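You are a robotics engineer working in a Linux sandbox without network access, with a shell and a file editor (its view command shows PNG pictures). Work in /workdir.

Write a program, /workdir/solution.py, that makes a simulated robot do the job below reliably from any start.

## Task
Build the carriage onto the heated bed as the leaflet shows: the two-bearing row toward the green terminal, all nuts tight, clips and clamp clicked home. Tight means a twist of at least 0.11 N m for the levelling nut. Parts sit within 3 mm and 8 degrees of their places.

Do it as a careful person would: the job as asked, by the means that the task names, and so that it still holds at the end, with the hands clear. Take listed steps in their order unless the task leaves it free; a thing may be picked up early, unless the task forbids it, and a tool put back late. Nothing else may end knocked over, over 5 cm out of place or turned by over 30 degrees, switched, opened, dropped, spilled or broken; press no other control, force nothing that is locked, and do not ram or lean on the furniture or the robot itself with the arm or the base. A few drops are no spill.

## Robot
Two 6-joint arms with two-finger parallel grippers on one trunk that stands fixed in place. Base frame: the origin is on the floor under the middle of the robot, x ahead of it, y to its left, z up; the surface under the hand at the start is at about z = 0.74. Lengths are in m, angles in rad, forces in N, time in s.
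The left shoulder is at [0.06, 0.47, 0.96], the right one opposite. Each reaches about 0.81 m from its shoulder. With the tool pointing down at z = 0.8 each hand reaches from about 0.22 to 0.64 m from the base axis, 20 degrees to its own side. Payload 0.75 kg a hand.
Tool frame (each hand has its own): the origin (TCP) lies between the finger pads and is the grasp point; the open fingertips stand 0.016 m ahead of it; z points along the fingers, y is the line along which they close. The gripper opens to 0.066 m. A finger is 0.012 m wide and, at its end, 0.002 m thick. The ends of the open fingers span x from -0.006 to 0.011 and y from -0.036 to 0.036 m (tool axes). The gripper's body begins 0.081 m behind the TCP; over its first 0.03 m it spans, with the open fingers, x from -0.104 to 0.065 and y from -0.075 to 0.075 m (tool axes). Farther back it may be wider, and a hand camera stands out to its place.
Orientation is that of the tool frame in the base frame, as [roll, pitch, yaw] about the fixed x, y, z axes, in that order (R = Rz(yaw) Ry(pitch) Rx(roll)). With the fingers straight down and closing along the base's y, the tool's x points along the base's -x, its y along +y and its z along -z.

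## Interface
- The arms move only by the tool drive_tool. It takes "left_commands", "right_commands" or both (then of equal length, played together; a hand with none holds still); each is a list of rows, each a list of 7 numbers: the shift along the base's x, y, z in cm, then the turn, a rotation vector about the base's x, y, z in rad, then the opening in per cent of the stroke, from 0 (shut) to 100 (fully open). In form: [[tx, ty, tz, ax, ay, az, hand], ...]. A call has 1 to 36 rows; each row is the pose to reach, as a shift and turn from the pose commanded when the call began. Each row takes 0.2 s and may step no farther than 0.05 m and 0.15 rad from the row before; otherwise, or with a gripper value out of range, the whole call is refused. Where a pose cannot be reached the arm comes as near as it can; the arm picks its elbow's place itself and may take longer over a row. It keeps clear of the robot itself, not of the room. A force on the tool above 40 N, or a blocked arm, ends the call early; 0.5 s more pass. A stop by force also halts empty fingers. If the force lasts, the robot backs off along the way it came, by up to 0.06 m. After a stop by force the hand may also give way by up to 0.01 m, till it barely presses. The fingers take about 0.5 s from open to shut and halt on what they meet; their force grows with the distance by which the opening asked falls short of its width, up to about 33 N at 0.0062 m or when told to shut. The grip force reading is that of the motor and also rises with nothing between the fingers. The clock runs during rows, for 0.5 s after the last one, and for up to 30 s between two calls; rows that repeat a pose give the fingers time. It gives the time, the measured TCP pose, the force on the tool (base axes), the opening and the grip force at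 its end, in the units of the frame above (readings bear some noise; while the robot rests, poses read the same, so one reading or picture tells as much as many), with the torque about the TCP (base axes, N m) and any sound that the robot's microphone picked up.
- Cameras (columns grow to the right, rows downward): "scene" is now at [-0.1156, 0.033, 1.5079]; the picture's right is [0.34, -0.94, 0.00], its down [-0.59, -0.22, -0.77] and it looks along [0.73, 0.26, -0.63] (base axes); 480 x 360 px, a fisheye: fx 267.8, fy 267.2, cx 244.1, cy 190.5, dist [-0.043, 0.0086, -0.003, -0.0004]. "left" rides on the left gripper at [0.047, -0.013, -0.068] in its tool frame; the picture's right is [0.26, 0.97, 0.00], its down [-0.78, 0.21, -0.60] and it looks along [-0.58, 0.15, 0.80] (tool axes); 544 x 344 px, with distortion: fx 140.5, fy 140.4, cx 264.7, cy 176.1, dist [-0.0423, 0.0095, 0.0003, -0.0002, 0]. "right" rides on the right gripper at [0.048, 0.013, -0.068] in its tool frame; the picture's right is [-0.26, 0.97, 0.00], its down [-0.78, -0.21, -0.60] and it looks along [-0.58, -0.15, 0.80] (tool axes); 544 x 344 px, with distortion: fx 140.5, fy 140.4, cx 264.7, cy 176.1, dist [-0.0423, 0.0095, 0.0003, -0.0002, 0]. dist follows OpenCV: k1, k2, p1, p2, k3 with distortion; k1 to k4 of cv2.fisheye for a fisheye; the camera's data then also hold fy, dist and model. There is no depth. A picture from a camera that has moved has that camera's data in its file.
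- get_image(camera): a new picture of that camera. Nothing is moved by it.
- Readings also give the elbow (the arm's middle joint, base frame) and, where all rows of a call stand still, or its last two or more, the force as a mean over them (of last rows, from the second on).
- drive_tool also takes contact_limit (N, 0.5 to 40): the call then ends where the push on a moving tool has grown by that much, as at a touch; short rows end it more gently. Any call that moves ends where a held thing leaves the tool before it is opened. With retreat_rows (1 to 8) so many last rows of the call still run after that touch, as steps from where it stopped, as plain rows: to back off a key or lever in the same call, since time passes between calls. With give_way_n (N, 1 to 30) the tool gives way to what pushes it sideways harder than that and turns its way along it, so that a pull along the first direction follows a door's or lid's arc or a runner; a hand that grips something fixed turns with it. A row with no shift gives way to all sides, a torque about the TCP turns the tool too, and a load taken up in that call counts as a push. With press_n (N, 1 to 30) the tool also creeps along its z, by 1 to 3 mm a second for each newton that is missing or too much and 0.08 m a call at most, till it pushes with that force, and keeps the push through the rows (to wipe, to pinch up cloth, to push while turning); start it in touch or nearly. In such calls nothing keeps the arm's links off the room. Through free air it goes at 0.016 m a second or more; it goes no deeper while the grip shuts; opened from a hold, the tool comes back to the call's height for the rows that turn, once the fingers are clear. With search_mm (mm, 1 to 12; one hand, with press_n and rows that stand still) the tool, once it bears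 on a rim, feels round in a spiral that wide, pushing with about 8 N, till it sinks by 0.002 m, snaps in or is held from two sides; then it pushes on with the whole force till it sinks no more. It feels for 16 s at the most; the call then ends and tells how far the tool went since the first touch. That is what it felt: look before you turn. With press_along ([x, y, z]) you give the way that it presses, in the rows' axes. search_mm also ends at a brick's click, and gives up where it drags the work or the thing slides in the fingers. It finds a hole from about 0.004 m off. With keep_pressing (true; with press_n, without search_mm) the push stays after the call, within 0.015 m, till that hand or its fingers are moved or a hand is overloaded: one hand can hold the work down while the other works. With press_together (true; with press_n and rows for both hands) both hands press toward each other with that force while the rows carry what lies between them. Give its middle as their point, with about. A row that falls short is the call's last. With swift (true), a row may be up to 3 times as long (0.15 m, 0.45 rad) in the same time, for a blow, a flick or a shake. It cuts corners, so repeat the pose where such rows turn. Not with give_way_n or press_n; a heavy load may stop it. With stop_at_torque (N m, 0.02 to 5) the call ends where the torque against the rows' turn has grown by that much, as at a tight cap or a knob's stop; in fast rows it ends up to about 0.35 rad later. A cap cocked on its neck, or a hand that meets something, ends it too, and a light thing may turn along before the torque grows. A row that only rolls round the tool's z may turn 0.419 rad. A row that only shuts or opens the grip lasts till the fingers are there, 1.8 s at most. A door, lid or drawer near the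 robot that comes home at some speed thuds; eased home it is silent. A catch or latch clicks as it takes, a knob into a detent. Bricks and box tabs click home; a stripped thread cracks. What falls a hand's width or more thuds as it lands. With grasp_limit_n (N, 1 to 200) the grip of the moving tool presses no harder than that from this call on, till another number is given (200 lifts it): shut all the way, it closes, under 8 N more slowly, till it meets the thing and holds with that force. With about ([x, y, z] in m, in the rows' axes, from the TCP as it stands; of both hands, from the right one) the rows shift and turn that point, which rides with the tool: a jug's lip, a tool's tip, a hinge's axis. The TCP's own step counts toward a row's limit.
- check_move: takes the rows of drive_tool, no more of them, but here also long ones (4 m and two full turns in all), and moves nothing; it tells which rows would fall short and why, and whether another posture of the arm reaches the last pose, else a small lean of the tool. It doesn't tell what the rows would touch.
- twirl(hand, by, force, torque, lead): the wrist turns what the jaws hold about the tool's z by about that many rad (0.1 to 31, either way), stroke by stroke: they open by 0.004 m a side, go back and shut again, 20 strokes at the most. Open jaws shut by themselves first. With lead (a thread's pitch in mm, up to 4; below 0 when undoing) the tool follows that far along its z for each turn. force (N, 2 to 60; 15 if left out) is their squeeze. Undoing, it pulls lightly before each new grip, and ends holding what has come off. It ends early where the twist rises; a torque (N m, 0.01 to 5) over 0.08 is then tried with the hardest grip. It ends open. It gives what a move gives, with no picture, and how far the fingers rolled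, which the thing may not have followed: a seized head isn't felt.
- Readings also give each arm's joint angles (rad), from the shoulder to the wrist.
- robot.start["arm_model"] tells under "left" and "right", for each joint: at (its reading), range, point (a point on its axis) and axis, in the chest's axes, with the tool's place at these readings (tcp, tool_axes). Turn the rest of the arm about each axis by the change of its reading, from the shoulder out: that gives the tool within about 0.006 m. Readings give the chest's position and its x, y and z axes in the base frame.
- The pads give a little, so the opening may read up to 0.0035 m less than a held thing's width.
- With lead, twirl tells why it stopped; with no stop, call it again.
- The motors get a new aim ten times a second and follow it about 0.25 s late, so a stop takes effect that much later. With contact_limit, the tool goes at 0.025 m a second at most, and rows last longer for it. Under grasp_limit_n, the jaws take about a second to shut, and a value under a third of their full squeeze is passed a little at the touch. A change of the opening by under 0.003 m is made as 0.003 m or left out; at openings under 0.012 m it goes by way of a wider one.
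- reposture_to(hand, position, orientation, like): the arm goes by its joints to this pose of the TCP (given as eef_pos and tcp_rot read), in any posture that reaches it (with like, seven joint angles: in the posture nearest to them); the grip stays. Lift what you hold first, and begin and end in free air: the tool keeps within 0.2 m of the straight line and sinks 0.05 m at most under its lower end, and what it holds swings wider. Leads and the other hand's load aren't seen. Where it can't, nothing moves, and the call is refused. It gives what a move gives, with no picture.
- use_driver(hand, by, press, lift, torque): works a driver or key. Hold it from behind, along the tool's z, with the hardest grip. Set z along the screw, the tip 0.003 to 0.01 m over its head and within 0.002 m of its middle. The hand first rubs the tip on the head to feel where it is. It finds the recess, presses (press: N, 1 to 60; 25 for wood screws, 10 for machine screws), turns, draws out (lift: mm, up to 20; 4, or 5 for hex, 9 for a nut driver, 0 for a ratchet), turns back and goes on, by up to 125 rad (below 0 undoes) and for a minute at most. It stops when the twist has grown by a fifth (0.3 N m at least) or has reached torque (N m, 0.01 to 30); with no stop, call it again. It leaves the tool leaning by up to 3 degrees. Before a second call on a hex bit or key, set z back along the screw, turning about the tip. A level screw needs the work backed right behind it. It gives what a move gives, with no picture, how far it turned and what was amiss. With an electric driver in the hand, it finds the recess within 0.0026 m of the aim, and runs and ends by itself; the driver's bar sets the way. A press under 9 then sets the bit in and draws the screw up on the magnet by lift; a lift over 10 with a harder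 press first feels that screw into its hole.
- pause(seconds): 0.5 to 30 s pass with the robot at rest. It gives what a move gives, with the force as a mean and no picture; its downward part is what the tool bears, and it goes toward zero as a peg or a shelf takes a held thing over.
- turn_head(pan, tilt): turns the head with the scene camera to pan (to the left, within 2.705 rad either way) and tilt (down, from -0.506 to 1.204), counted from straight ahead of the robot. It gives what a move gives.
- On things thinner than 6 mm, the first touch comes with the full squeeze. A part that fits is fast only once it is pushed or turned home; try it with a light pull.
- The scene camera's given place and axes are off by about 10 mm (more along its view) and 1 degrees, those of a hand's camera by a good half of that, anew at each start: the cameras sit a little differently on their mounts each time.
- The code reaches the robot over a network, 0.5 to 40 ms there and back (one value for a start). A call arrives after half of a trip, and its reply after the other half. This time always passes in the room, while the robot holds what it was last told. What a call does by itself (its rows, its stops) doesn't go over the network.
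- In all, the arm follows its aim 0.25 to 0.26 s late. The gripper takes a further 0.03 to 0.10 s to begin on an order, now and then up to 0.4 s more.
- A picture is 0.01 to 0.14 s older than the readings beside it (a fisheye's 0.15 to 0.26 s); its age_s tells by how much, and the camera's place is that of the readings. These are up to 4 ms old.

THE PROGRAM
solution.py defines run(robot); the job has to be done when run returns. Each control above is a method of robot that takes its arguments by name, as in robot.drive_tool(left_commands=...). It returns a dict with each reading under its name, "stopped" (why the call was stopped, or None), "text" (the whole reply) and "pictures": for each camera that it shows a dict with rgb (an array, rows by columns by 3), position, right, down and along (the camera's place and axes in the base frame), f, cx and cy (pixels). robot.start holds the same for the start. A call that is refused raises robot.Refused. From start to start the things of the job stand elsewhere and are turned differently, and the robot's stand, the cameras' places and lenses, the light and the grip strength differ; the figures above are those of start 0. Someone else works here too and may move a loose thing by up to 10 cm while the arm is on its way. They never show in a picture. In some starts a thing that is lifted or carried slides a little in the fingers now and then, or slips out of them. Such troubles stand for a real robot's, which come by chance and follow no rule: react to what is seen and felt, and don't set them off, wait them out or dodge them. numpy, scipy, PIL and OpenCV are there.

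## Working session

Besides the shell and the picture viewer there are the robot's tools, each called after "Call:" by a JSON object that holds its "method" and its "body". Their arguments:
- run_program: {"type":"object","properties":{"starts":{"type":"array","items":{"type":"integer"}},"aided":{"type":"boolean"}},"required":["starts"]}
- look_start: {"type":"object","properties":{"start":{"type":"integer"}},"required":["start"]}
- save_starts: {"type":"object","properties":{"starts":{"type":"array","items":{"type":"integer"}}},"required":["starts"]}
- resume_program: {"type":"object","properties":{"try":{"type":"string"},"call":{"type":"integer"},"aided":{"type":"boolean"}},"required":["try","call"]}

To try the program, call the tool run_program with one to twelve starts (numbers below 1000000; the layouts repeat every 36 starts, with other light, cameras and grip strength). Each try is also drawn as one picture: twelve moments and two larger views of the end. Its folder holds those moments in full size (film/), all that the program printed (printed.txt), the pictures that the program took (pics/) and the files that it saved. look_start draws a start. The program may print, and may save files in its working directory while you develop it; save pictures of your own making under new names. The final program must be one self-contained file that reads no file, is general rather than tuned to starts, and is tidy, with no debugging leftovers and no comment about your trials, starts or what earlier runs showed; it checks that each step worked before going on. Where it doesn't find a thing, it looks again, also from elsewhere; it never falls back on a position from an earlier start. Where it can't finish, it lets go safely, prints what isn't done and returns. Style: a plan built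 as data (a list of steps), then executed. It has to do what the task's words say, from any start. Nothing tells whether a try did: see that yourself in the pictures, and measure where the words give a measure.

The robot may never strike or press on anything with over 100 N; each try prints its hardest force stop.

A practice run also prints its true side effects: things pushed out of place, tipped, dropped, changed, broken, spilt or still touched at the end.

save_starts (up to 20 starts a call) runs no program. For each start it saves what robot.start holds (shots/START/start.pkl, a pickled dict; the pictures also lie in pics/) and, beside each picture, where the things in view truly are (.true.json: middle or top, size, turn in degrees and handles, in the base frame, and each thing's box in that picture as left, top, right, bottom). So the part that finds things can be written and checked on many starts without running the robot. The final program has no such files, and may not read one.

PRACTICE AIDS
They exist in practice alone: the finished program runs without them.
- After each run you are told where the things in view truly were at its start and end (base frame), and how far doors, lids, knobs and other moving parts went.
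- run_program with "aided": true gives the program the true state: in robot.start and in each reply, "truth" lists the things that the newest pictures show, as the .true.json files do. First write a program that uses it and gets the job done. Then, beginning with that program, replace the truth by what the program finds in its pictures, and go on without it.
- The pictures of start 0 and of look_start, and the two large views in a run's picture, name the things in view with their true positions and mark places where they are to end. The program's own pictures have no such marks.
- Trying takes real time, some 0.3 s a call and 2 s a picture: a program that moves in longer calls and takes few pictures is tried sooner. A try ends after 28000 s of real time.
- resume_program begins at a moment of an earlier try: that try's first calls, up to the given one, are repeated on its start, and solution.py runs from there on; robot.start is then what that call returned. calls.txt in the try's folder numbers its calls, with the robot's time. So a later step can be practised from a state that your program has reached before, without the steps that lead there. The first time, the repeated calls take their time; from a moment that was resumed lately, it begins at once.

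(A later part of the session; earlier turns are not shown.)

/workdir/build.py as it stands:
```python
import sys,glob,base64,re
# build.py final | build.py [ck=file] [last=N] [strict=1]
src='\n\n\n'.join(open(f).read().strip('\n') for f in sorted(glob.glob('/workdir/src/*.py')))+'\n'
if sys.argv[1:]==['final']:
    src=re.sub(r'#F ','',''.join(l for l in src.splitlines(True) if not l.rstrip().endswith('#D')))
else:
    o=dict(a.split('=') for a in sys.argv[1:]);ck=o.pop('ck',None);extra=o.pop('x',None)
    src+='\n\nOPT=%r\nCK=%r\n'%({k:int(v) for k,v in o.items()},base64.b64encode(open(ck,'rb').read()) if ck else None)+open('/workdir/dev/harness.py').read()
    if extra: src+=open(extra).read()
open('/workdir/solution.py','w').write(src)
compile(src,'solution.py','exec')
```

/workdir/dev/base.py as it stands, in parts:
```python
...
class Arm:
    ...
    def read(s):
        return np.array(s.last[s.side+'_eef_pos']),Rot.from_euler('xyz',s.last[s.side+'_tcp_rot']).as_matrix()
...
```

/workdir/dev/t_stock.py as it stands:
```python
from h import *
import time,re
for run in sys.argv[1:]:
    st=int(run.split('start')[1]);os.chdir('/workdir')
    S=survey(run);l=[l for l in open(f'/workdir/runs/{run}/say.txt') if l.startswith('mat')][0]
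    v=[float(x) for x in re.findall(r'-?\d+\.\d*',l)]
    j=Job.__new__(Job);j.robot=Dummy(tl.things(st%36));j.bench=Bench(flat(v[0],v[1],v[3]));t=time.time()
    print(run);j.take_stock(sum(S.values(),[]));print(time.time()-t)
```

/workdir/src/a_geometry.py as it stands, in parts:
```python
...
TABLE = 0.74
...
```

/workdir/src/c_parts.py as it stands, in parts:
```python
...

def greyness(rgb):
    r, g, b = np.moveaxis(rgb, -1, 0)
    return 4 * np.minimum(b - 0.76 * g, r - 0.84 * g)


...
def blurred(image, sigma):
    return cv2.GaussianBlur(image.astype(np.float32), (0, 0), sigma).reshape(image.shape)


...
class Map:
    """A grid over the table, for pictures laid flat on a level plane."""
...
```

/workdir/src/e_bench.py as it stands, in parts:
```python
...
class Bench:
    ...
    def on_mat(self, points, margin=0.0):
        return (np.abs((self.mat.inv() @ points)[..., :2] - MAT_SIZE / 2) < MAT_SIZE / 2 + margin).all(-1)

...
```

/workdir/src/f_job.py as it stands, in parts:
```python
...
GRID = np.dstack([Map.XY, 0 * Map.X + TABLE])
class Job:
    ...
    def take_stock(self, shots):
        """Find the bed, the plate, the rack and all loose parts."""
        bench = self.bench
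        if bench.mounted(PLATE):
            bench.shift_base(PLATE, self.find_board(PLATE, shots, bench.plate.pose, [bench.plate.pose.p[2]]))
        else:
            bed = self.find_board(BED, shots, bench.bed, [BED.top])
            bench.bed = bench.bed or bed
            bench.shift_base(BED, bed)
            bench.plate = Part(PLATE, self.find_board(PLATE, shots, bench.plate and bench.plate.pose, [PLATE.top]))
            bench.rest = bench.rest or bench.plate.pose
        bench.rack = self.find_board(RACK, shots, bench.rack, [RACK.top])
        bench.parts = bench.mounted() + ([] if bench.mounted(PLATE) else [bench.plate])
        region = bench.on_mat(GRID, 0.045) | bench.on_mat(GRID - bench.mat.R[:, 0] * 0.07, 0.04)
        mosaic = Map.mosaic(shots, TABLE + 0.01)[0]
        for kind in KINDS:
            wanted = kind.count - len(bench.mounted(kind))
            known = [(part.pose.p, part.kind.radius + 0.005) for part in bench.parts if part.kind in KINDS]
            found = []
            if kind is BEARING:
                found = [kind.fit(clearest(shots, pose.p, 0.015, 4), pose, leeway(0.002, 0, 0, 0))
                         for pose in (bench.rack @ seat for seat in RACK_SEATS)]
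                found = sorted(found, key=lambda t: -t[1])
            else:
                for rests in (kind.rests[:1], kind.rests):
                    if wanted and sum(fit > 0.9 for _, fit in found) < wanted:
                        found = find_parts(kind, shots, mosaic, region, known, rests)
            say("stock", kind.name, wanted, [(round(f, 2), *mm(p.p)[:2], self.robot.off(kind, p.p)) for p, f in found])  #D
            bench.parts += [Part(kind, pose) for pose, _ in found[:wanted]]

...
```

View /tmp/m.png

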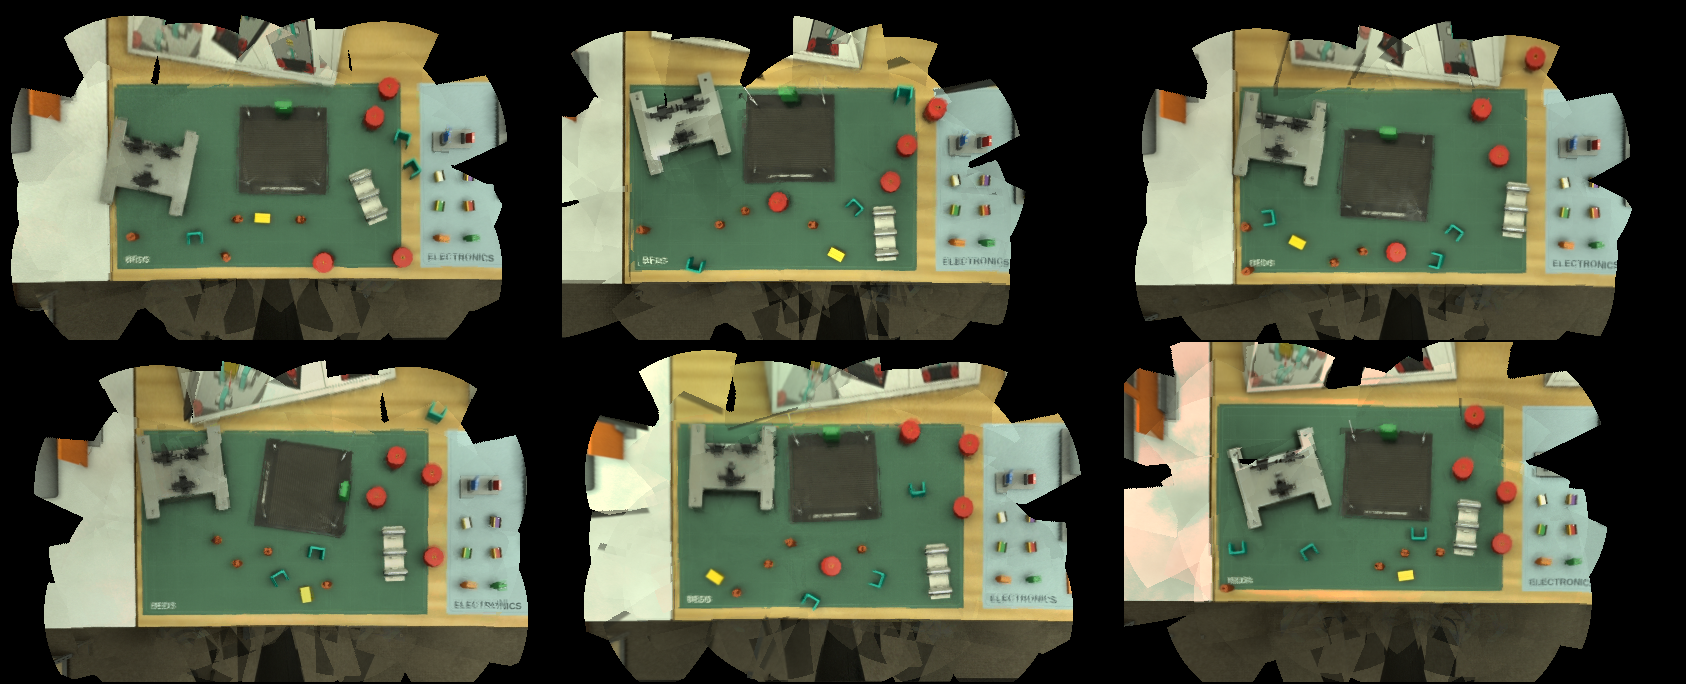

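```bash
cd /workdir; python3 - <<'E'
p='src/f_job.py';s=open(p).read()
s=s.replace("""        region = bench.on_mat(GRID, 0.045) | bench.on_mat(GRID - bench.mat.R[:, 0] * 0.07, 0.04)
        mosaic = Map.mosaic(shots, TABLE + 0.01)[0]
""","""        mosaic = Map.mosaic(shots, TABLE + 0.01)[0]
        beyond = bench.on_mat(GRID - bench.mat.R[:, 0] * 0.08, 0.045) & (blurred(woodiness(mosaic), 10) > 0.3)
        region = bench.on_mat(GRID + bench.mat.R[:, 0] * 0.04, 0.045) | beyond
""")
open(p,'w').write(s)
p='src/c_parts.py';s=open(p).read()
s=s.replace('''def greyness(rgb):''','''def woodiness(rgb):
    r, g, b = np.moveaxis(rgb, -1, 0)
    return (r > 1.05 * g) & (r < 1.6 * g) & (g > 1.25 * b) & (r > 120)


def greyness(rgb):''')
open(p,'w').write(s)
E
cd dev; python3 t_stock.py 031_start0 031_start1 031_start7 031_start10 031_start11 031_start13 | grep -E "stock (spacer|clip|clamp|nut)" | python3 -c "
import sys,re
for l in sys.stdin: print(l.split()[1], re.findall(r'\((\d\.\d+)',l))" | paste - - - -; cd ..;  python3 build.py strict=1 last=7
```

```text
nut ['1.0', '0.99', '0.99', '0.99']	spacer ['0.96', '0.96', '0.95', '0.95', '0.9']	clip ['0.98', '0.94', '0.94']	clamp ['0.97']
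nut ['1.0', '0.99', '0.99', '0.99']	spacer ['0.97', '0.97', '0.96', '0.96']	clip ['0.98', '0.97', '0.97']	clamp ['0.99']
nut ['1.0', '0.99', '0.99', '0.98']	spacer ['0.96', '0.96', '0.96', '0.96']	clip ['0.98', '0.98', '0.97']	clamp ['0.98']
nut ['0.99', '0.99', '0.99', '0.98']	spacer ['0.97', '0.96', '0.95', '0.95']	clip ['0.99', '0.98', '0.86']	clamp ['0.98']
nut ['0.99', '0.99', '0.99', '0.98']	spacer ['0.96', '0.96', '0.95', '0.95']	clip ['0.98', '0.97', '0.96']	clamp ['0.96']
nut ['1.0', '0.99', '0.99', '0.99']	spacer ['0.96', '0.95', '0.95', '0.95']	clip ['0.99', '0.99', '0.98']	clamp ['0.93']
```

Call:
{"method": "run_program", "body": {"starts": [0,1,7,10,11,13], "aided": true}}

```text
start 0: the program ran to its end; ended at 333 s after 197 calls; force stops 0; side effects: none; picture: runs/032_start0/film.png
truly, at the start (base frame, m): heated bed middle [0.537, -0.011, 0.76], turned -91.0 degrees; carriage plate middle [0.498, 0.256, 0.762], turned -101.0 degrees; silicone spacer middle [0.322, 0.106, 0.749], turned -26.0 degrees; silicone spacer middle [0.396, 0.081, 0.749], turned -180.0 degrees; silicone spacer middle [0.394, -0.044, 0.749], turned 157.0 degrees; silicone spacer middle [0.362, 0.29, 0.749], turned 53.0 degrees; linear bearing middle [0.404, -0.196, 0.752], turned -158.0 degrees; linear bearing middle [0.441, -0.181, 0.752], turned -158.0 degrees; linear bearing middle [0.478, -0.165, 0.752], turned -158.0 degrees; levelling nut middle [0.31, -0.091, 0.748], turned -40.0 degrees; levelling nut middle [0.318, -0.247, 0.748], turned 1.0 degrees; levelling nut middle [0.595, -0.193, 0.748], turned 178.0 degrees; levelling nut middle [0.654, -0.222, 0.748], turned -15.0 degrees; bearing clip middle [0.359, 0.166, 0.747], turned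 5.0 degrees; bearing clip middle [0.495, -0.269, 0.747], turned -59.0 degrees; bearing clip middle [0.555, -0.25, 0.747], turned -18.0 degrees
truly, at the end (base frame, m): heated bed middle [0.373, -0.013, 0.76], turned -91.0 degrees; carriage plate middle [0.498, 0.256, 0.762], turned -101.0 degrees; silicone spacer middle [0.358, 0.128, 0.75], turned -31.0 degrees; silicone spacer middle [0.302, -0.082, 0.753], turned -1.0 degrees; silicone spacer middle [0.444, 0.056, 0.753], turned -1.0 degrees; silicone spacer middle [0.304, 0.058, 0.753], turned 29.0 degrees; levelling nut middle [0.334, -0.16, 0.748], turned -39.0 degrees; levelling nut middle [0.318, -0.247, 0.748], turned 1.0 degrees; levelling nut middle [0.595, -0.193, 0.748], turned 178.0 degrees; levelling nut middle [0.654, -0.222, 0.748], turned -15.0 degrees; bearing clip middle [0.359, 0.166, 0.747], turned 5.0 degrees; belt clamp middle [0.324, 0.24, 0.746], turned -120.0 degrees
put on spacer 4: a spacer is no longer where it was

start 1: the program ran to its end; ended at 356 s after 229 calls; force stops 0; side effects: none; picture: runs/032_start1/film.png
truly, at the start (base frame, m): heated bed middle [0.567, 0.109, 0.76], turned -89.0 degrees; carriage plate middle [0.586, 0.327, 0.762], turned -75.0 degrees; silicone spacer middle [0.389, 0.061, 0.749], turned 77.0 degrees; silicone spacer middle [0.416, 0.197, 0.749], turned -77.0 degrees; silicone spacer middle [0.388, 0.247, 0.749], turned -68.0 degrees; silicone spacer middle [0.377, 0.4, 0.749], turned 97.0 degrees; linear bearing middle [0.333, -0.086, 0.752], turned -176.0 degrees; linear bearing middle [0.373, -0.083, 0.752], turned -176.0 degrees; linear bearing middle [0.412, -0.081, 0.752], turned -176.0 degrees;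 levelling nut middle [0.474, -0.093, 0.748], turned 44.0 degrees; levelling nut middle [0.434, 0.13, 0.748], turned -63.0 degrees; levelling nut middle [0.619, -0.183, 0.748], turned 122.0 degrees; levelling nut middle [0.545, -0.124, 0.748], turned -117.0 degrees; bearing clip middle [0.308, 0.296, 0.747], turned 166.0 degrees; bearing clip middle [0.651, -0.119, 0.747], turned -5.0 degrees; bearing clip middle [0.424, -0.022, 0.747], turned -44.0 degrees
truly, at the end (base frame, m): heated bed middle [0.37, 0.128, 0.76], turned -89.0 degrees; carriage plate middle [0.37, 0.127, 0.77], turned -89.0 degrees; silicone spacer middle [0.441, 0.06, 0.753], turned -45.0 degrees; silicone spacer middle [0.437, 0.2, 0.753], turned 36.0 degrees; silicone spacer middle [0.301, 0.057, 0.753], turned 55.0 degrees; linear bearing middle [0.333, -0.086, 0.752], turned -176.0 degrees; linear bearing middle [0.373, -0.083, 0.752], turned -176.0 degrees; linear bearing middle [0.412, -0.081, 0.752], turned -176.0 degrees; levelling nut middle [0.474, -0.093, 0.748], turned 44.0 degrees; levelling nut middle [0.449, 0.285, 0.748], turned -41.0 degrees; levelling nut middle [0.619, -0.183, 0.748], turned 122.0 degrees; levelling nut middle [0.545, -0.124, 0.748], turned -117.0 degrees; bearing clip middle [0.308, 0.296, 0.747], turned 166.0 degrees; bearing clip middle [0.424, -0.022, 0.747], turned -44.0 degrees; belt clamp middle [0.33, -0.015, 0.746], turned -90.0 degrees; bearing cradle middle [0.373, -0.083, 0.745], turned -86.0 degrees

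start 7: the program ran to its end; ended at 186 s after 108 calls; force stops 0; side effects: none; picture: runs/032_start7/film.png
truly, at the start (base frame, m): heated bed middle [0.495, 0.035, 0.76], turned -94.0 degrees; carriage plate middle [0.561, 0.244, 0.762], turned -98.0 degrees; silicone spacer middle [0.388, 0.313, 0.749], turned -128.0 degrees; silicone spacer middle [0.318, 0.138, 0.749], turned 21.0 degrees; silicone spacer middle [0.301, 0.31, 0.749], turned 38.0 degrees; silicone spacer middle [0.341, 0.082, 0.749], turned -81.0 degrees; linear bearing middle [0.386, -0.221, 0.752], turned 174.0 degrees; linear bearing middle [0.426, -0.225, 0.752], turned 174.0 degrees; linear bearing middle [0.466, -0.229, 0.752], turned 174.0 degrees; levelling nut middle [0.34, 0.013, 0.748], turned -51.0 degrees; levelling nut middle [0.725, -0.262, 0.748], turned -75.0 degrees; levelling nut middle [0.624, -0.155, 0.748], turned -1.0 degrees; levelling nut middle [0.53, -0.191, 0.748], turned -147.0 degrees; bearing clip middle [0.406, 0.269, 0.747], turned -79.0 degrees; bearing clip middle [0.378, -0.103, 0.747], turned -34.0 degrees; bearing clip middle [0.323, -0.066, 0.747], turned -104.0 degrees
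truly, at the end (base frame, m): heated bed middle [0.495, 0.035, 0.76], turned -94.0 degrees; carriage plate middle [0.561, 0.244, 0.762], turned -98.0 degrees; silicone spacer middle [0.388, 0.313, 0.749], turned -128.0 degrees; silicone spacer middle [0.318, 0.138, 0.749], turned 21.0 degrees; silicone spacer middle [0.415, 0.178, 0.749], turned -38.0 degrees; linear bearing middle [0.386, -0.221, 0.752], turned 174.0 degrees; linear bearing middle [0.426, -0.225, 0.752], turned 174.0 degrees; linear bearing middle [0.466, -0.229, 0.752], turned 174.0 degrees; levelling nut middle [0.335, -0.161, 0.748], turned -74.0 degrees; levelling nut middle [0.725, -0.262, 0.748], turned -75.0 degrees; levelling nut middle [0.624, -0.155, 0.748], turned -1.0 degrees; bearing clip middle [0.406, 0.269, 0.747], turned -79.0 degrees; bearing clip middle [0.361, -0.081, 0.747], turned -94.0 degrees; belt clamp middle [0.358, 0.211, 0.746], turned 63.0 degrees; bearing cradle middle [0.426, -0.225, 0.745], turned -96.0 degrees; orange terminal block middle [0.355, -0.325, 0.75], turned -97.0 degrees
draw the bed within reach: a clip is no longer where it was

start 10: the program ran to its end; ended at 442 s after 259 calls; force stops 0; side effects: none; picture: runs/032_start10/film.png
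truly, at the start (base frame, m): heated bed middle [0.556, -0.048, 0.76], turned 172.0 degrees; carriage plate middle [0.578, 0.193, 0.762], turned -83.0 degrees; silicone spacer middle [0.424, 0.024, 0.749], turned -71.0 degrees; silicone spacer middle [0.4, 0.087, 0.749], turned -31.0 degrees; silicone spacer middle [0.447, 0.127, 0.749], turned -107.0 degrees; silicone spacer middle [0.357, -0.094, 0.749], turned 64.0 degrees; linear bearing middle [0.381, -0.23, 0.752], turned -178.0 degrees; linear bearing middle [0.421, -0.228, 0.752], turned -178.0 degrees; linear bearing middle [0.461, -0.227, 0.752], turned -178.0 degrees; levelling nut middle [0.611, -0.232, 0.748], turned 104.0 degrees; levelling nut middle [0.412, -0.306, 0.748], turned 134.0 degrees; levelling nut middle [0.53, -0.193, 0.748], turned 173.0 degrees; levelling nut middle [0.575, -0.302, 0.748], turned -56.0 degrees; bearing clip middle [0.421, -0.072, 0.747], turned -9.0 degrees; bearing clip middle [0.371, 0.001, 0.747], turned 31.0 degrees; bearing clip middle [0.704, -0.315, 0.747], turned 157.0 degrees
truly, at the end (base frame, m): heated bed middle [0.374, 0.0, 0.76], turned 173.0 degrees; carriage plate middle [0.375, 0.0, 0.77], turned 173.0 degrees; silicone spacer middle [0.296, -0.06, 0.753], turned -22.0 degrees; silicone spacer middle [0.435, -0.078, 0.753], turned -173.0 degrees; linear bearing middle [0.381, -0.23, 0.752], turned -178.0 degrees; linear bearing middle [0.421, -0.228, 0.752], turned -178.0 degrees; linear bearing middle [0.461, -0.227, 0.752], turned -178.0 degrees; levelling nut middle [0.611, -0.232, 0.748], turned 104.0 degrees; levelling nut middle [0.412, -0.306, 0.748], turned 134.0 degrees; levelling nut middle [0.53, -0.193, 0.748], turned 173.0 degrees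; levelling nut middle [0.575, -0.302, 0.748], turned -56.0 degrees; bearing clip middle [0.393, -0.157, 0.747], turned -31.0 degrees; bearing clip middle [0.436, 0.202, 0.747], turned -180.0 degrees; bearing clip middle [0.704, -0.315, 0.747], turned 157.0 degrees; belt clamp middle [0.369, 0.239, 0.746], turned 90.0 degrees; bearing cradle middle [0.421, -0.228, 0.745], turned -88.0 degrees

start 11: the program ran to its end; ended at 420 s after 251 calls; force stops 0; side effects: none; picture: runs/032_start11/film.png
truly, at the start (base frame, m): heated bed middle [0.565, 0.014, 0.76], turned -88.0 degrees; carriage plate middle [0.576, 0.215, 0.762], turned -92.0 degrees; silicone spacer middle [0.329, 0.206, 0.749], turned 1.0 degrees; silicone spacer middle [0.386, 0.143, 0.749], turned 0.0 degrees; silicone spacer middle [0.416, -0.043, 0.749], turned 111.0 degrees; silicone spacer middle [0.428, 0.099, 0.749], turned 63.0 degrees; linear bearing middle [0.331, -0.2, 0.752], turned -175.0 degrees; linear bearing middle [0.371, -0.196, 0.752], turned -175.0 degrees; linear bearing middle [0.411, -0.193, 0.752], turned -175.0 degrees; levelling nut middle [0.382, 0.018, 0.748], turned 1.0 degrees; levelling nut middle [0.496, -0.246, 0.748], turned 164.0 degrees; levelling nut middle [0.648, -0.139, 0.748], turned -157.0 degrees; levelling nut middle [0.623, -0.257, 0.748], turned -16.0 degrees; bearing clip middle [0.356, -0.074, 0.747], turned -108.0 degrees; bearing clip middle [0.311, 0.059, 0.747], turned -30.0 degrees; bearing clip middle [0.537, -0.155, 0.747], turned -173.0 degrees
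truly, at the end (base frame, m): heated bed middle [0.38, -0.003, 0.76], turned -91.0 degrees; carriage plate middle [0.379, -0.002, 0.77], turned -91.0 degrees; silicone spacer middle [0.309, -0.073, 0.753], turned -152.0 degrees; silicone spacer middle [0.451, 0.066, 0.753], turned -113.0 degrees; silicone spacer middle [0.449, -0.074, 0.753], turned -25.0 degrees; silicone spacer middle [0.311, 0.068, 0.753], turned 45.0 degrees; linear bearing middle [0.331, -0.2, 0.752], turned -175.0 degrees; linear bearing middle [0.371, -0.196, 0.752], turned -175.0 degrees; linear bearing middle [0.411, -0.193, 0.752], turned -175.0 degrees; levelling nut middle [0.433, 0.199, 0.748], turned 46.0 degrees; levelling nut middle [0.496, -0.246, 0.748], turned 164.0 degrees; levelling nut middle [0.648, -0.139, 0.748], turned -157.0 degrees; levelling nut middle [0.623, -0.257, 0.748], turned -16.0 degrees; bearing clip middle [0.341, -0.143, 0.747], turned -81.0 degrees; bearing clip middle [0.432, 0.286, 0.747], turned 120.0 degrees; belt clamp middle [0.36, 0.25, 0.746], turned 57.0 degrees

start 13: the program ran to its end; ended at 168 s after 95 calls; force stops 0; side effects: none; picture: runs/032_start13/film.png
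truly, at the start (base frame, m): heated bed middle [0.582, 0.037, 0.76], turned -92.0 degrees; carriage plate middle [0.567, 0.251, 0.762], turned -74.0 degrees; silicone spacer middle [0.349, 0.356, 0.749], turned 147.0 degrees; silicone spacer middle [0.421, 0.0, 0.749], turned 137.0 degrees; silicone spacer middle [0.423, -0.07, 0.749], turned -135.0 degrees; silicone spacer middle [0.394, 0.05, 0.749], turned -62.0 degrees; linear bearing middle [0.435, -0.12, 0.752], turned 175.0 degrees; linear bearing middle [0.475, -0.123, 0.752], turned 175.0 degrees; linear bearing middle [0.515, -0.127, 0.752], turned 175.0 degrees; levelling nut middle [0.44, -0.192, 0.748], turned 179.0 degrees; levelling nut middle [0.541, -0.201, 0.748], turned -110.0 degrees; levelling nut middle [0.692, -0.137, 0.748], turned -87.0 degrees; levelling nut middle [0.587, -0.114, 0.748], turned 157.0 degrees; bearing clip middle [0.422, 0.191, 0.747], turned 35.0 degrees; bearing clip middle [0.46, -0.027, 0.747], turned -179.0 degrees; belt clamp middle [0.376, -0.002, 0.746], turned -81.0 degrees
truly, at the end (base frame, m): heated bed middle [0.582, 0.037, 0.76], turned -92.0 degrees; carriage plate middle [0.567, 0.251, 0.762], turned -74.0 degrees; silicone spacer middle [0.388, -0.105, 0.749], turned 3.0 degrees; silicone spacer middle [0.351, -0.041, 0.749], turned -103.0 degrees; silicone spacer middle [0.385, 0.253, 0.749], turned -41.0 degrees; linear bearing middle [0.435, -0.12, 0.752], turned 175.0 degrees; linear bearing middle [0.475, -0.123, 0.752], turned 175.0 degrees; linear bearing middle [0.515, -0.127, 0.752], turned 175.0 degrees; levelling nut middle [0.44, -0.192, 0.748], turned 179.0 degrees; levelling nut middle [0.541, -0.201, 0.748], turned -110.0 degrees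; levelling nut middle [0.692, -0.137, 0.748], turned -87.0 degrees; levelling nut middle [0.587, -0.114, 0.748], turned 157.0 degrees; bearing clip middle [0.429, 0.335, 0.747], turned -172.0 degrees; bearing clip middle [0.422, 0.191, 0.747], turned 35.0 degrees; bearing clip middle [0.46, -0.027, 0.747], turned -179.0 degrees; belt clamp middle [0.376, -0.002, 0.746], turned -81.0 degrees
draw the bed within reach: a spacer is no longer where it was
```

```bash
cd /workdir; grep -v -E "^(stock|board |mat)" runs/032_start10/say.txt | cut -c1-150
```

```text
== 0 look over the table call 0 t 0 real 0
== 1 draw the bed within reach call 70 t 94 real 160
haul [370.   0. 743.] 174.0 [-0.25, -0.25]
[70] take spacer left [419.7  22.2 749. ] 0.9 leans 0.0 0.0
  [73] hover 0.96 [0.2 0.1 0. ] T[4 2 0]
  [74] down l miss [-1.  -1.   0.4] 0.2 F [-1.7  1.8  2.6] w 0.0299
  [79] set down l miss [-1.8  1.5 -1.9] 0.3 F [-3.   2.6  2. ] w 0.0136
[81] take spacer left [395.6  84.6 749. ] 0.9 leans 0.0 0.0
  [84] hover 0.97 [-0.2  0.5  0. ] T[5 2 0]
  [85] down l miss [ 0.5  0.  -0.5] 0.3 F [ 0.2 -0.2  2.4] w 0.0306
  [90] set down l miss [ 1.4 -1.1  0.4] 0.2 F [-1.5  0.   4.4] w 0.014
[93] take spacer right [353.1 -95.8 749. ] 0.9 leans 0.0 0.0
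  [96] hover 0.97 [-0.4  0.1  0. ] T[4 2 0]
  [97] down r miss [ 0.1 -0.  -0.8] 0.2 F [ 1.7 -0.6  3.4] w 0.0299
  [102] set down r miss [ 0.5  0.3 -0.2] 0.2 F [0.4 1.  2.9] w 0.0133
[104] take clip right [416.7 -73.9 747. ] 0.9 leans -0.0 -0.0
  [107] hover 0.99 [-0.2  0.   0. ] T[5 2 0]t90
  [108] down r miss [-0.7  1.6  1.5] 0.0 F [1.4 1.  1.6] w 0.0393
  [113] set down r miss [ 0.9 -1.  -1.9] 0.2 F [-0.3 -1.3  5.7] w 0.0223
[116] take clip left [366.6  -1.2 747. ] 0.9 leans -0.0 -0.0
  [119] hover 0.97 [-0.8  0.4  0. ] T[5 2 0]t90
  [120] down l miss [-2.3 -1.   0.3] 0.3 F [-1.5  1.2  2.5] w 0.0391
  [125] set down l miss [-1.   0.2 -0.2] 0.2 F [ 0.3 -1.5  6.3] w 0.0223
[127] take clamp left [333.8 -53.2 746. ] 0.94 leans 0.2 0.2
  [130] hover 0.99 [-0.3 -0.1  0. ] T[4 2 0]t90
  [131] down l miss [ 0.1 -0.3  1.1] 0.2 F [-1.   1.5  3. ] w 0.0453
  [136] set down l miss [-2.9  1.9 -1.1] 0.3 F [-4.6  3.   2.4] w 0.0294
  [144] base bed 0.86 [-0.1 -0.2  0. ] -0.03 T[ 5  2 17]
  [145] at screw r miss [ 0.7  0.2 -0.3] 0.1 F [-0.1  0.9  3.1] w 0.0202
  [148] base bed 0.97 [ 0.1 -0.   0. ] 0.08 T[ 4  2 17]
  [149] at screw l miss [-1.4  0.1 -0.4] 0.2 F [-0.1 -0.7  2. ] w 0.0205
  [152] hauled r miss [-0.   0.9  2. ] 0.3 F [ 5.4  6.9 -4.9] w 0.0032
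  [152] hauled l miss [-3.1 -1.4  2.8] 0.6 F [ 5.3 -6.7 -5.9] w 0.0032
  [153] hauled r miss [1.7 0.6 0.8] 0.4 F [ 3.8  5.6 -5.8] w 0.0032
  [153] hauled l miss [-0.6 -1.6  2. ] 0.1 F [ 5.  -5.6 -5.1] w 0.0032
== 2 put on spacer 1 call 163 t 292 real 405
[164] take spacer left [442.4 124.9 749. ] 0.09 leans -0.2 -0.2
  [167] hover 0.97 [-0.4 -0.4  0. ] T[5 2 0]
  [168] down l miss [ 0.4 -0.4  0. ] 0.4 F [-0.2 -0.9  3.4] w 0.0301
  [175] hold spacer 0.98 [ 0.1 -1.1  0. ] w 0.014 T[5 3 0]
  [175] base bed 0.65 [-0.1 -0.8  0. ] 0.08 T[ 4  3 17]
  [176] tap [0. 0.] h 36.8 xy [ 0.7 -2.2] F 5.7 G[ 1 -2 37] t0 y-22
  [177] tap [0.  1.3] h 37.1 xy [ 1.8 -1.1] F 6.5 G[ 2 -1 37] t1 y-22
  [178] tap [-0.  -1.3] h 37.2 xy [ 1.9 -3. ] F 6.4 G[ 2 -3 37] t1 y-22
  [179] tap [-1.1  0.7] h 33.3 xy [-0.7 -0.2] F 1.3 G[ 0  0 33] t1 y-21
  [180] low h 1.1 F 1.9 G[0 0 1] t0 y-22
  [184] seated spacer 0.85 [-0.4  1.2  0. ] G[0 0 1] t0 y-22
== 3 put on spacer 2 call 184 t 324 real 452
[184] take spacer left [328.6 181.1 749. ] 0.09 leans -0.2 -0.2
  [187] hover 0.97 [-0.1 -0.5  0. ] T[5 2 0]
  [188] down l miss [-0.6 -0.1 -1. ] 0.4 F [-2.4  1.9  2.2] w 0.0299
  [195] hold spacer 0.97 [-0.1 -0.1  0.3] w 0.0136 T[5 2 0]t1
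  [195] base bed 0.77 [-0.2  0.1  0. ] 0.18 T[ 4  3 17]
  [196] tap [0. 0.] h 34.9 xy [ 0.7 -1. ] F 6.1 G[ 0 -1 35] t0 y99
  [197] tap [0.  1.3] h 32.7 xy [-0.  -0.1] F -0.2 G[ 0  0 33] t0 y99
  [198] low h 0.9 F 1.8 G[0 0 1] t0 y99
  [202] seated spacer 0.83 [-0.4  0.8  0. ] G[0 0 1] t0 y99
== 4 put on spacer 3 call 202 t 352 real 492
[202] take spacer left [381.8 148.5 749. ] 0.09 leans -0.2 -0.2
  [205] hover 0.96 [ 1.  -2.2  0. ] T[4 2 0]
  [206] down l miss [-0.7  0.9 -0.7] 0.4 F [-0.5 -0.9  3.2] w 0.0297
  [213] hold spacer 0.96 [-0.1  0.4 -0.3] w 0.0136 T[5 2 2]t1
  [213] base bed 0.84 [-0.2  0.3  0. ] 0.05 T[ 5  2 17]
  [214] tap [0. 0.] h 31.7 xy [-0.2  0.7] F -0.5 G[-1  0 33] t1 y12
  [215] low h -0.4 F 1.4 G[-1  0  1] t1 y12
  [219] seated spacer 0.86 [-0.1  0.8  0. ] G[-1  0  1] t0 y12
== 5 put on spacer 4 call 219 t 375 real 531
[220] take spacer right [ 329.5 -150.3  749. ] 0.09 leans -0.2 -0.2
  [223] hover 0.97 [0.1 0.1 0. ] T[3 1 0]
  [224] down r miss [-0.9  0.1 -1.3] 0.1 F [-0.4 -1.   2.2] w 0.0301
  [231] hold spacer 0.97 [-0.   0.1 -0.1] w 0.0138 T[5 2 1]
  [231] base bed 1.0 [0.3 0.1 0. ] -0.08 T[ 4  2 17]
  [232] tap [0. 0.] h 34.6 xy [0.9 0.2] F 5.7 G[ 1  0 35] t0 y-173
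  [233] tap [0.  1.3] h 34.7 xy [1.  0.4] F 4.6 G[ 1  0 35] t0 y-173
  [234] tap [-0.  -1.3] h 32.0 xy [-0.6 -0.6] F 0.4 G[ 0 -1 33] t0 y-173
  [235] low h 0.2 F 3.2 G[-1  0  1] t0 y-173
  [239] seated spacer 0.84 [-0.8 -0.9  0. ] G[0 0 1] t0 y-173
== 6 put on the plate call 239 t 406 real 575
  [242] base bed 0.97 [-0.1 -0.4  0. ] 0.0 T[ 4  2 17]
[242] take plate left [573.5 192.  757.2] 0.44 leans -0.1 -0.1
  [245] hover 0.86 [-0.7 -0.6  0. ] T[5 2 5]
  [246] down l miss [ 1.  -0.2 -0. ] 0.2 F [-0.4 -1.1  2.6] w 0.0154
  [253] hold plate 0.86 [-0.   0.2 -0. ] w 0.0046 T[6 1 5]
  [254] tap [0. 0.] h 13.1 xy [-0.1 -0.4] F 0.9 G[ 1 -1 18] t1 y173
  [255] low h -0.0 F 4.5 G[1 0 5] t0 y173
  [259] seated plate 0.95 [0.6 0.1 0.2] G[1 0 5] t0 y173
== 7 put on nut 1 call 259 t 442 real 621
END call 259 t 442 real 621
```

```bash
cd /workdir; for s in 0 7 13; do echo; tail -7 runs/032_start$s/say.txt | cut -c1-150; done; grep -c tap runs/032_start*/say.txt; grep -h -A3 "haul" runs/032_start{0,1,11}/say.txt | grep -E "haul|board"
```

```text
  [188] low h 0.9 F 1.7 G[0 0 2] t0 y-1
  [192] seated spacer 0.82 [0.1 0.  0. ] G[0 0 1] t0 y-1
== 5 put on spacer 4 call 192 t 318 real 446
[193] take spacer right [326.5 108.  749. ] 0.34 leans -0.4 -0.4
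  [197] hover 0.0 [0. 0. 0.] T[30 20  0]t1
TROUBLE [197] put on spacer 4: a spacer is no longer where it was
END call 197 t 333 real 462

  [97] hover 0.99 [-0.9 -0.1  0. ] T[ 5 -1  0]t90
  [98] down r miss [-0.8 -0.1 -2.5] 0.4 F [1.5 1.  1.7] w 0.0395
  [103] set down r miss [ 0.3  0.1 -0.5] 0.2 F [1.1 1.2 2.1] w 0.0224
[105] take clip right [318.5 -64.8 747. ] 0.9 leans -0.0 -0.0
  [108] hover 0.3 [ 5.4 -1.4  0. ] T[ 37 -15   0]t91
TROUBLE [108] draw the bed within reach: a clip is no longer where it was
END call 108 t 186 real 260

  [83] hover 0.97 [ 0.3 -0.   0. ] T[4 3 0]
  [84] down l miss [ 0.3 -0.2  0.4] 0.2 F [-1.5  1.   3.4] w 0.03
  [89] set down l miss [-2.4  0.9 -1. ] 0.6 F [-4.   2.3  2.4] w 0.0137
[92] take spacer right [417.9 -72.9 749. ] 0.9 leans 0.0 0.0
  [95] hover 0.0 [0. 0. 0.] T[-30 -32   0]
TROUBLE [95] draw the bed within reach: a spacer is no longer where it was
END call 95 t 168 real 222
runs/032_start0/say.txt:4
runs/032_start1/say.txt:6
runs/032_start10/say.txt:11
runs/032_start11/say.txt:13
runs/032_start13/say.txt:0
runs/032_start7/say.txt:0
haul [380. -10. 743.] -90.0 [-0.25, -0.25]
  [128] hauled r miss [-0.4  0.5  3. ] 0.4 F [ 6.2  7.1 -6.2] w 0.0032
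  [128] hauled l miss [-2.6 -1.7  1.7] 0.6 F [ 6.5 -7.7 -4.2] w 0.0032
  [129] hauled r miss [2.3 0.8 1.1] 0.5 F [ 5.4  5.1 -6.6] w 0.0032
  [129] hauled l miss [ 0.1 -1.   0.6] 0.4 F [ 5.7 -6.5 -6.4] w 0.0032
board again bed [-2.3 -0.3  0. ] 0.9
haul [370. 120. 743.] -90.0 [0.6, -0.25]
  [129] hauled r miss [-2.5  0.4  1.2] 0.5 F [ 4.3 10.7 -4.1] w 0.0034
  [129] hauled l miss [ 0.9 -0.1  2.2] 0.3 F [ 5.3 -4.6 -6.4] w 0.0031
  [130] hauled r miss [-0.4  0.6 -0.4] 0.4 F [ 1.6  0.9 -4.6] w 0.0034
  [130] hauled l miss [2.2 0.1 0.8] 0.4 F [ 0.6 -3.7 -6.8] w 0.0031
board again bed [1.  2.6 0. ] 0.82
haul [390.   0. 743.] -90.0 [-0.25, -0.25]
  [142] hauled r miss [1.3 0.  0.7] 0.4 F [ 6.   7.2 -6.6] w 0.0032
  [142] hauled l miss [-3.  -2.   1.7] 0.6 F [ 5.6 -6.6 -4.5] w 0.0032
  [143] hauled r miss [ 1.5  0.3 -0.4] 0.2 F [-0.5  0.7 -3.5] w 0.0032
  [143] hauled l miss [-0.3 -1.8  0.5] 0.4 F [ 1.4 -1.4 -8.2] w 0.0032
board again bed [-0.8 -0.5  0. ] 0.88
```

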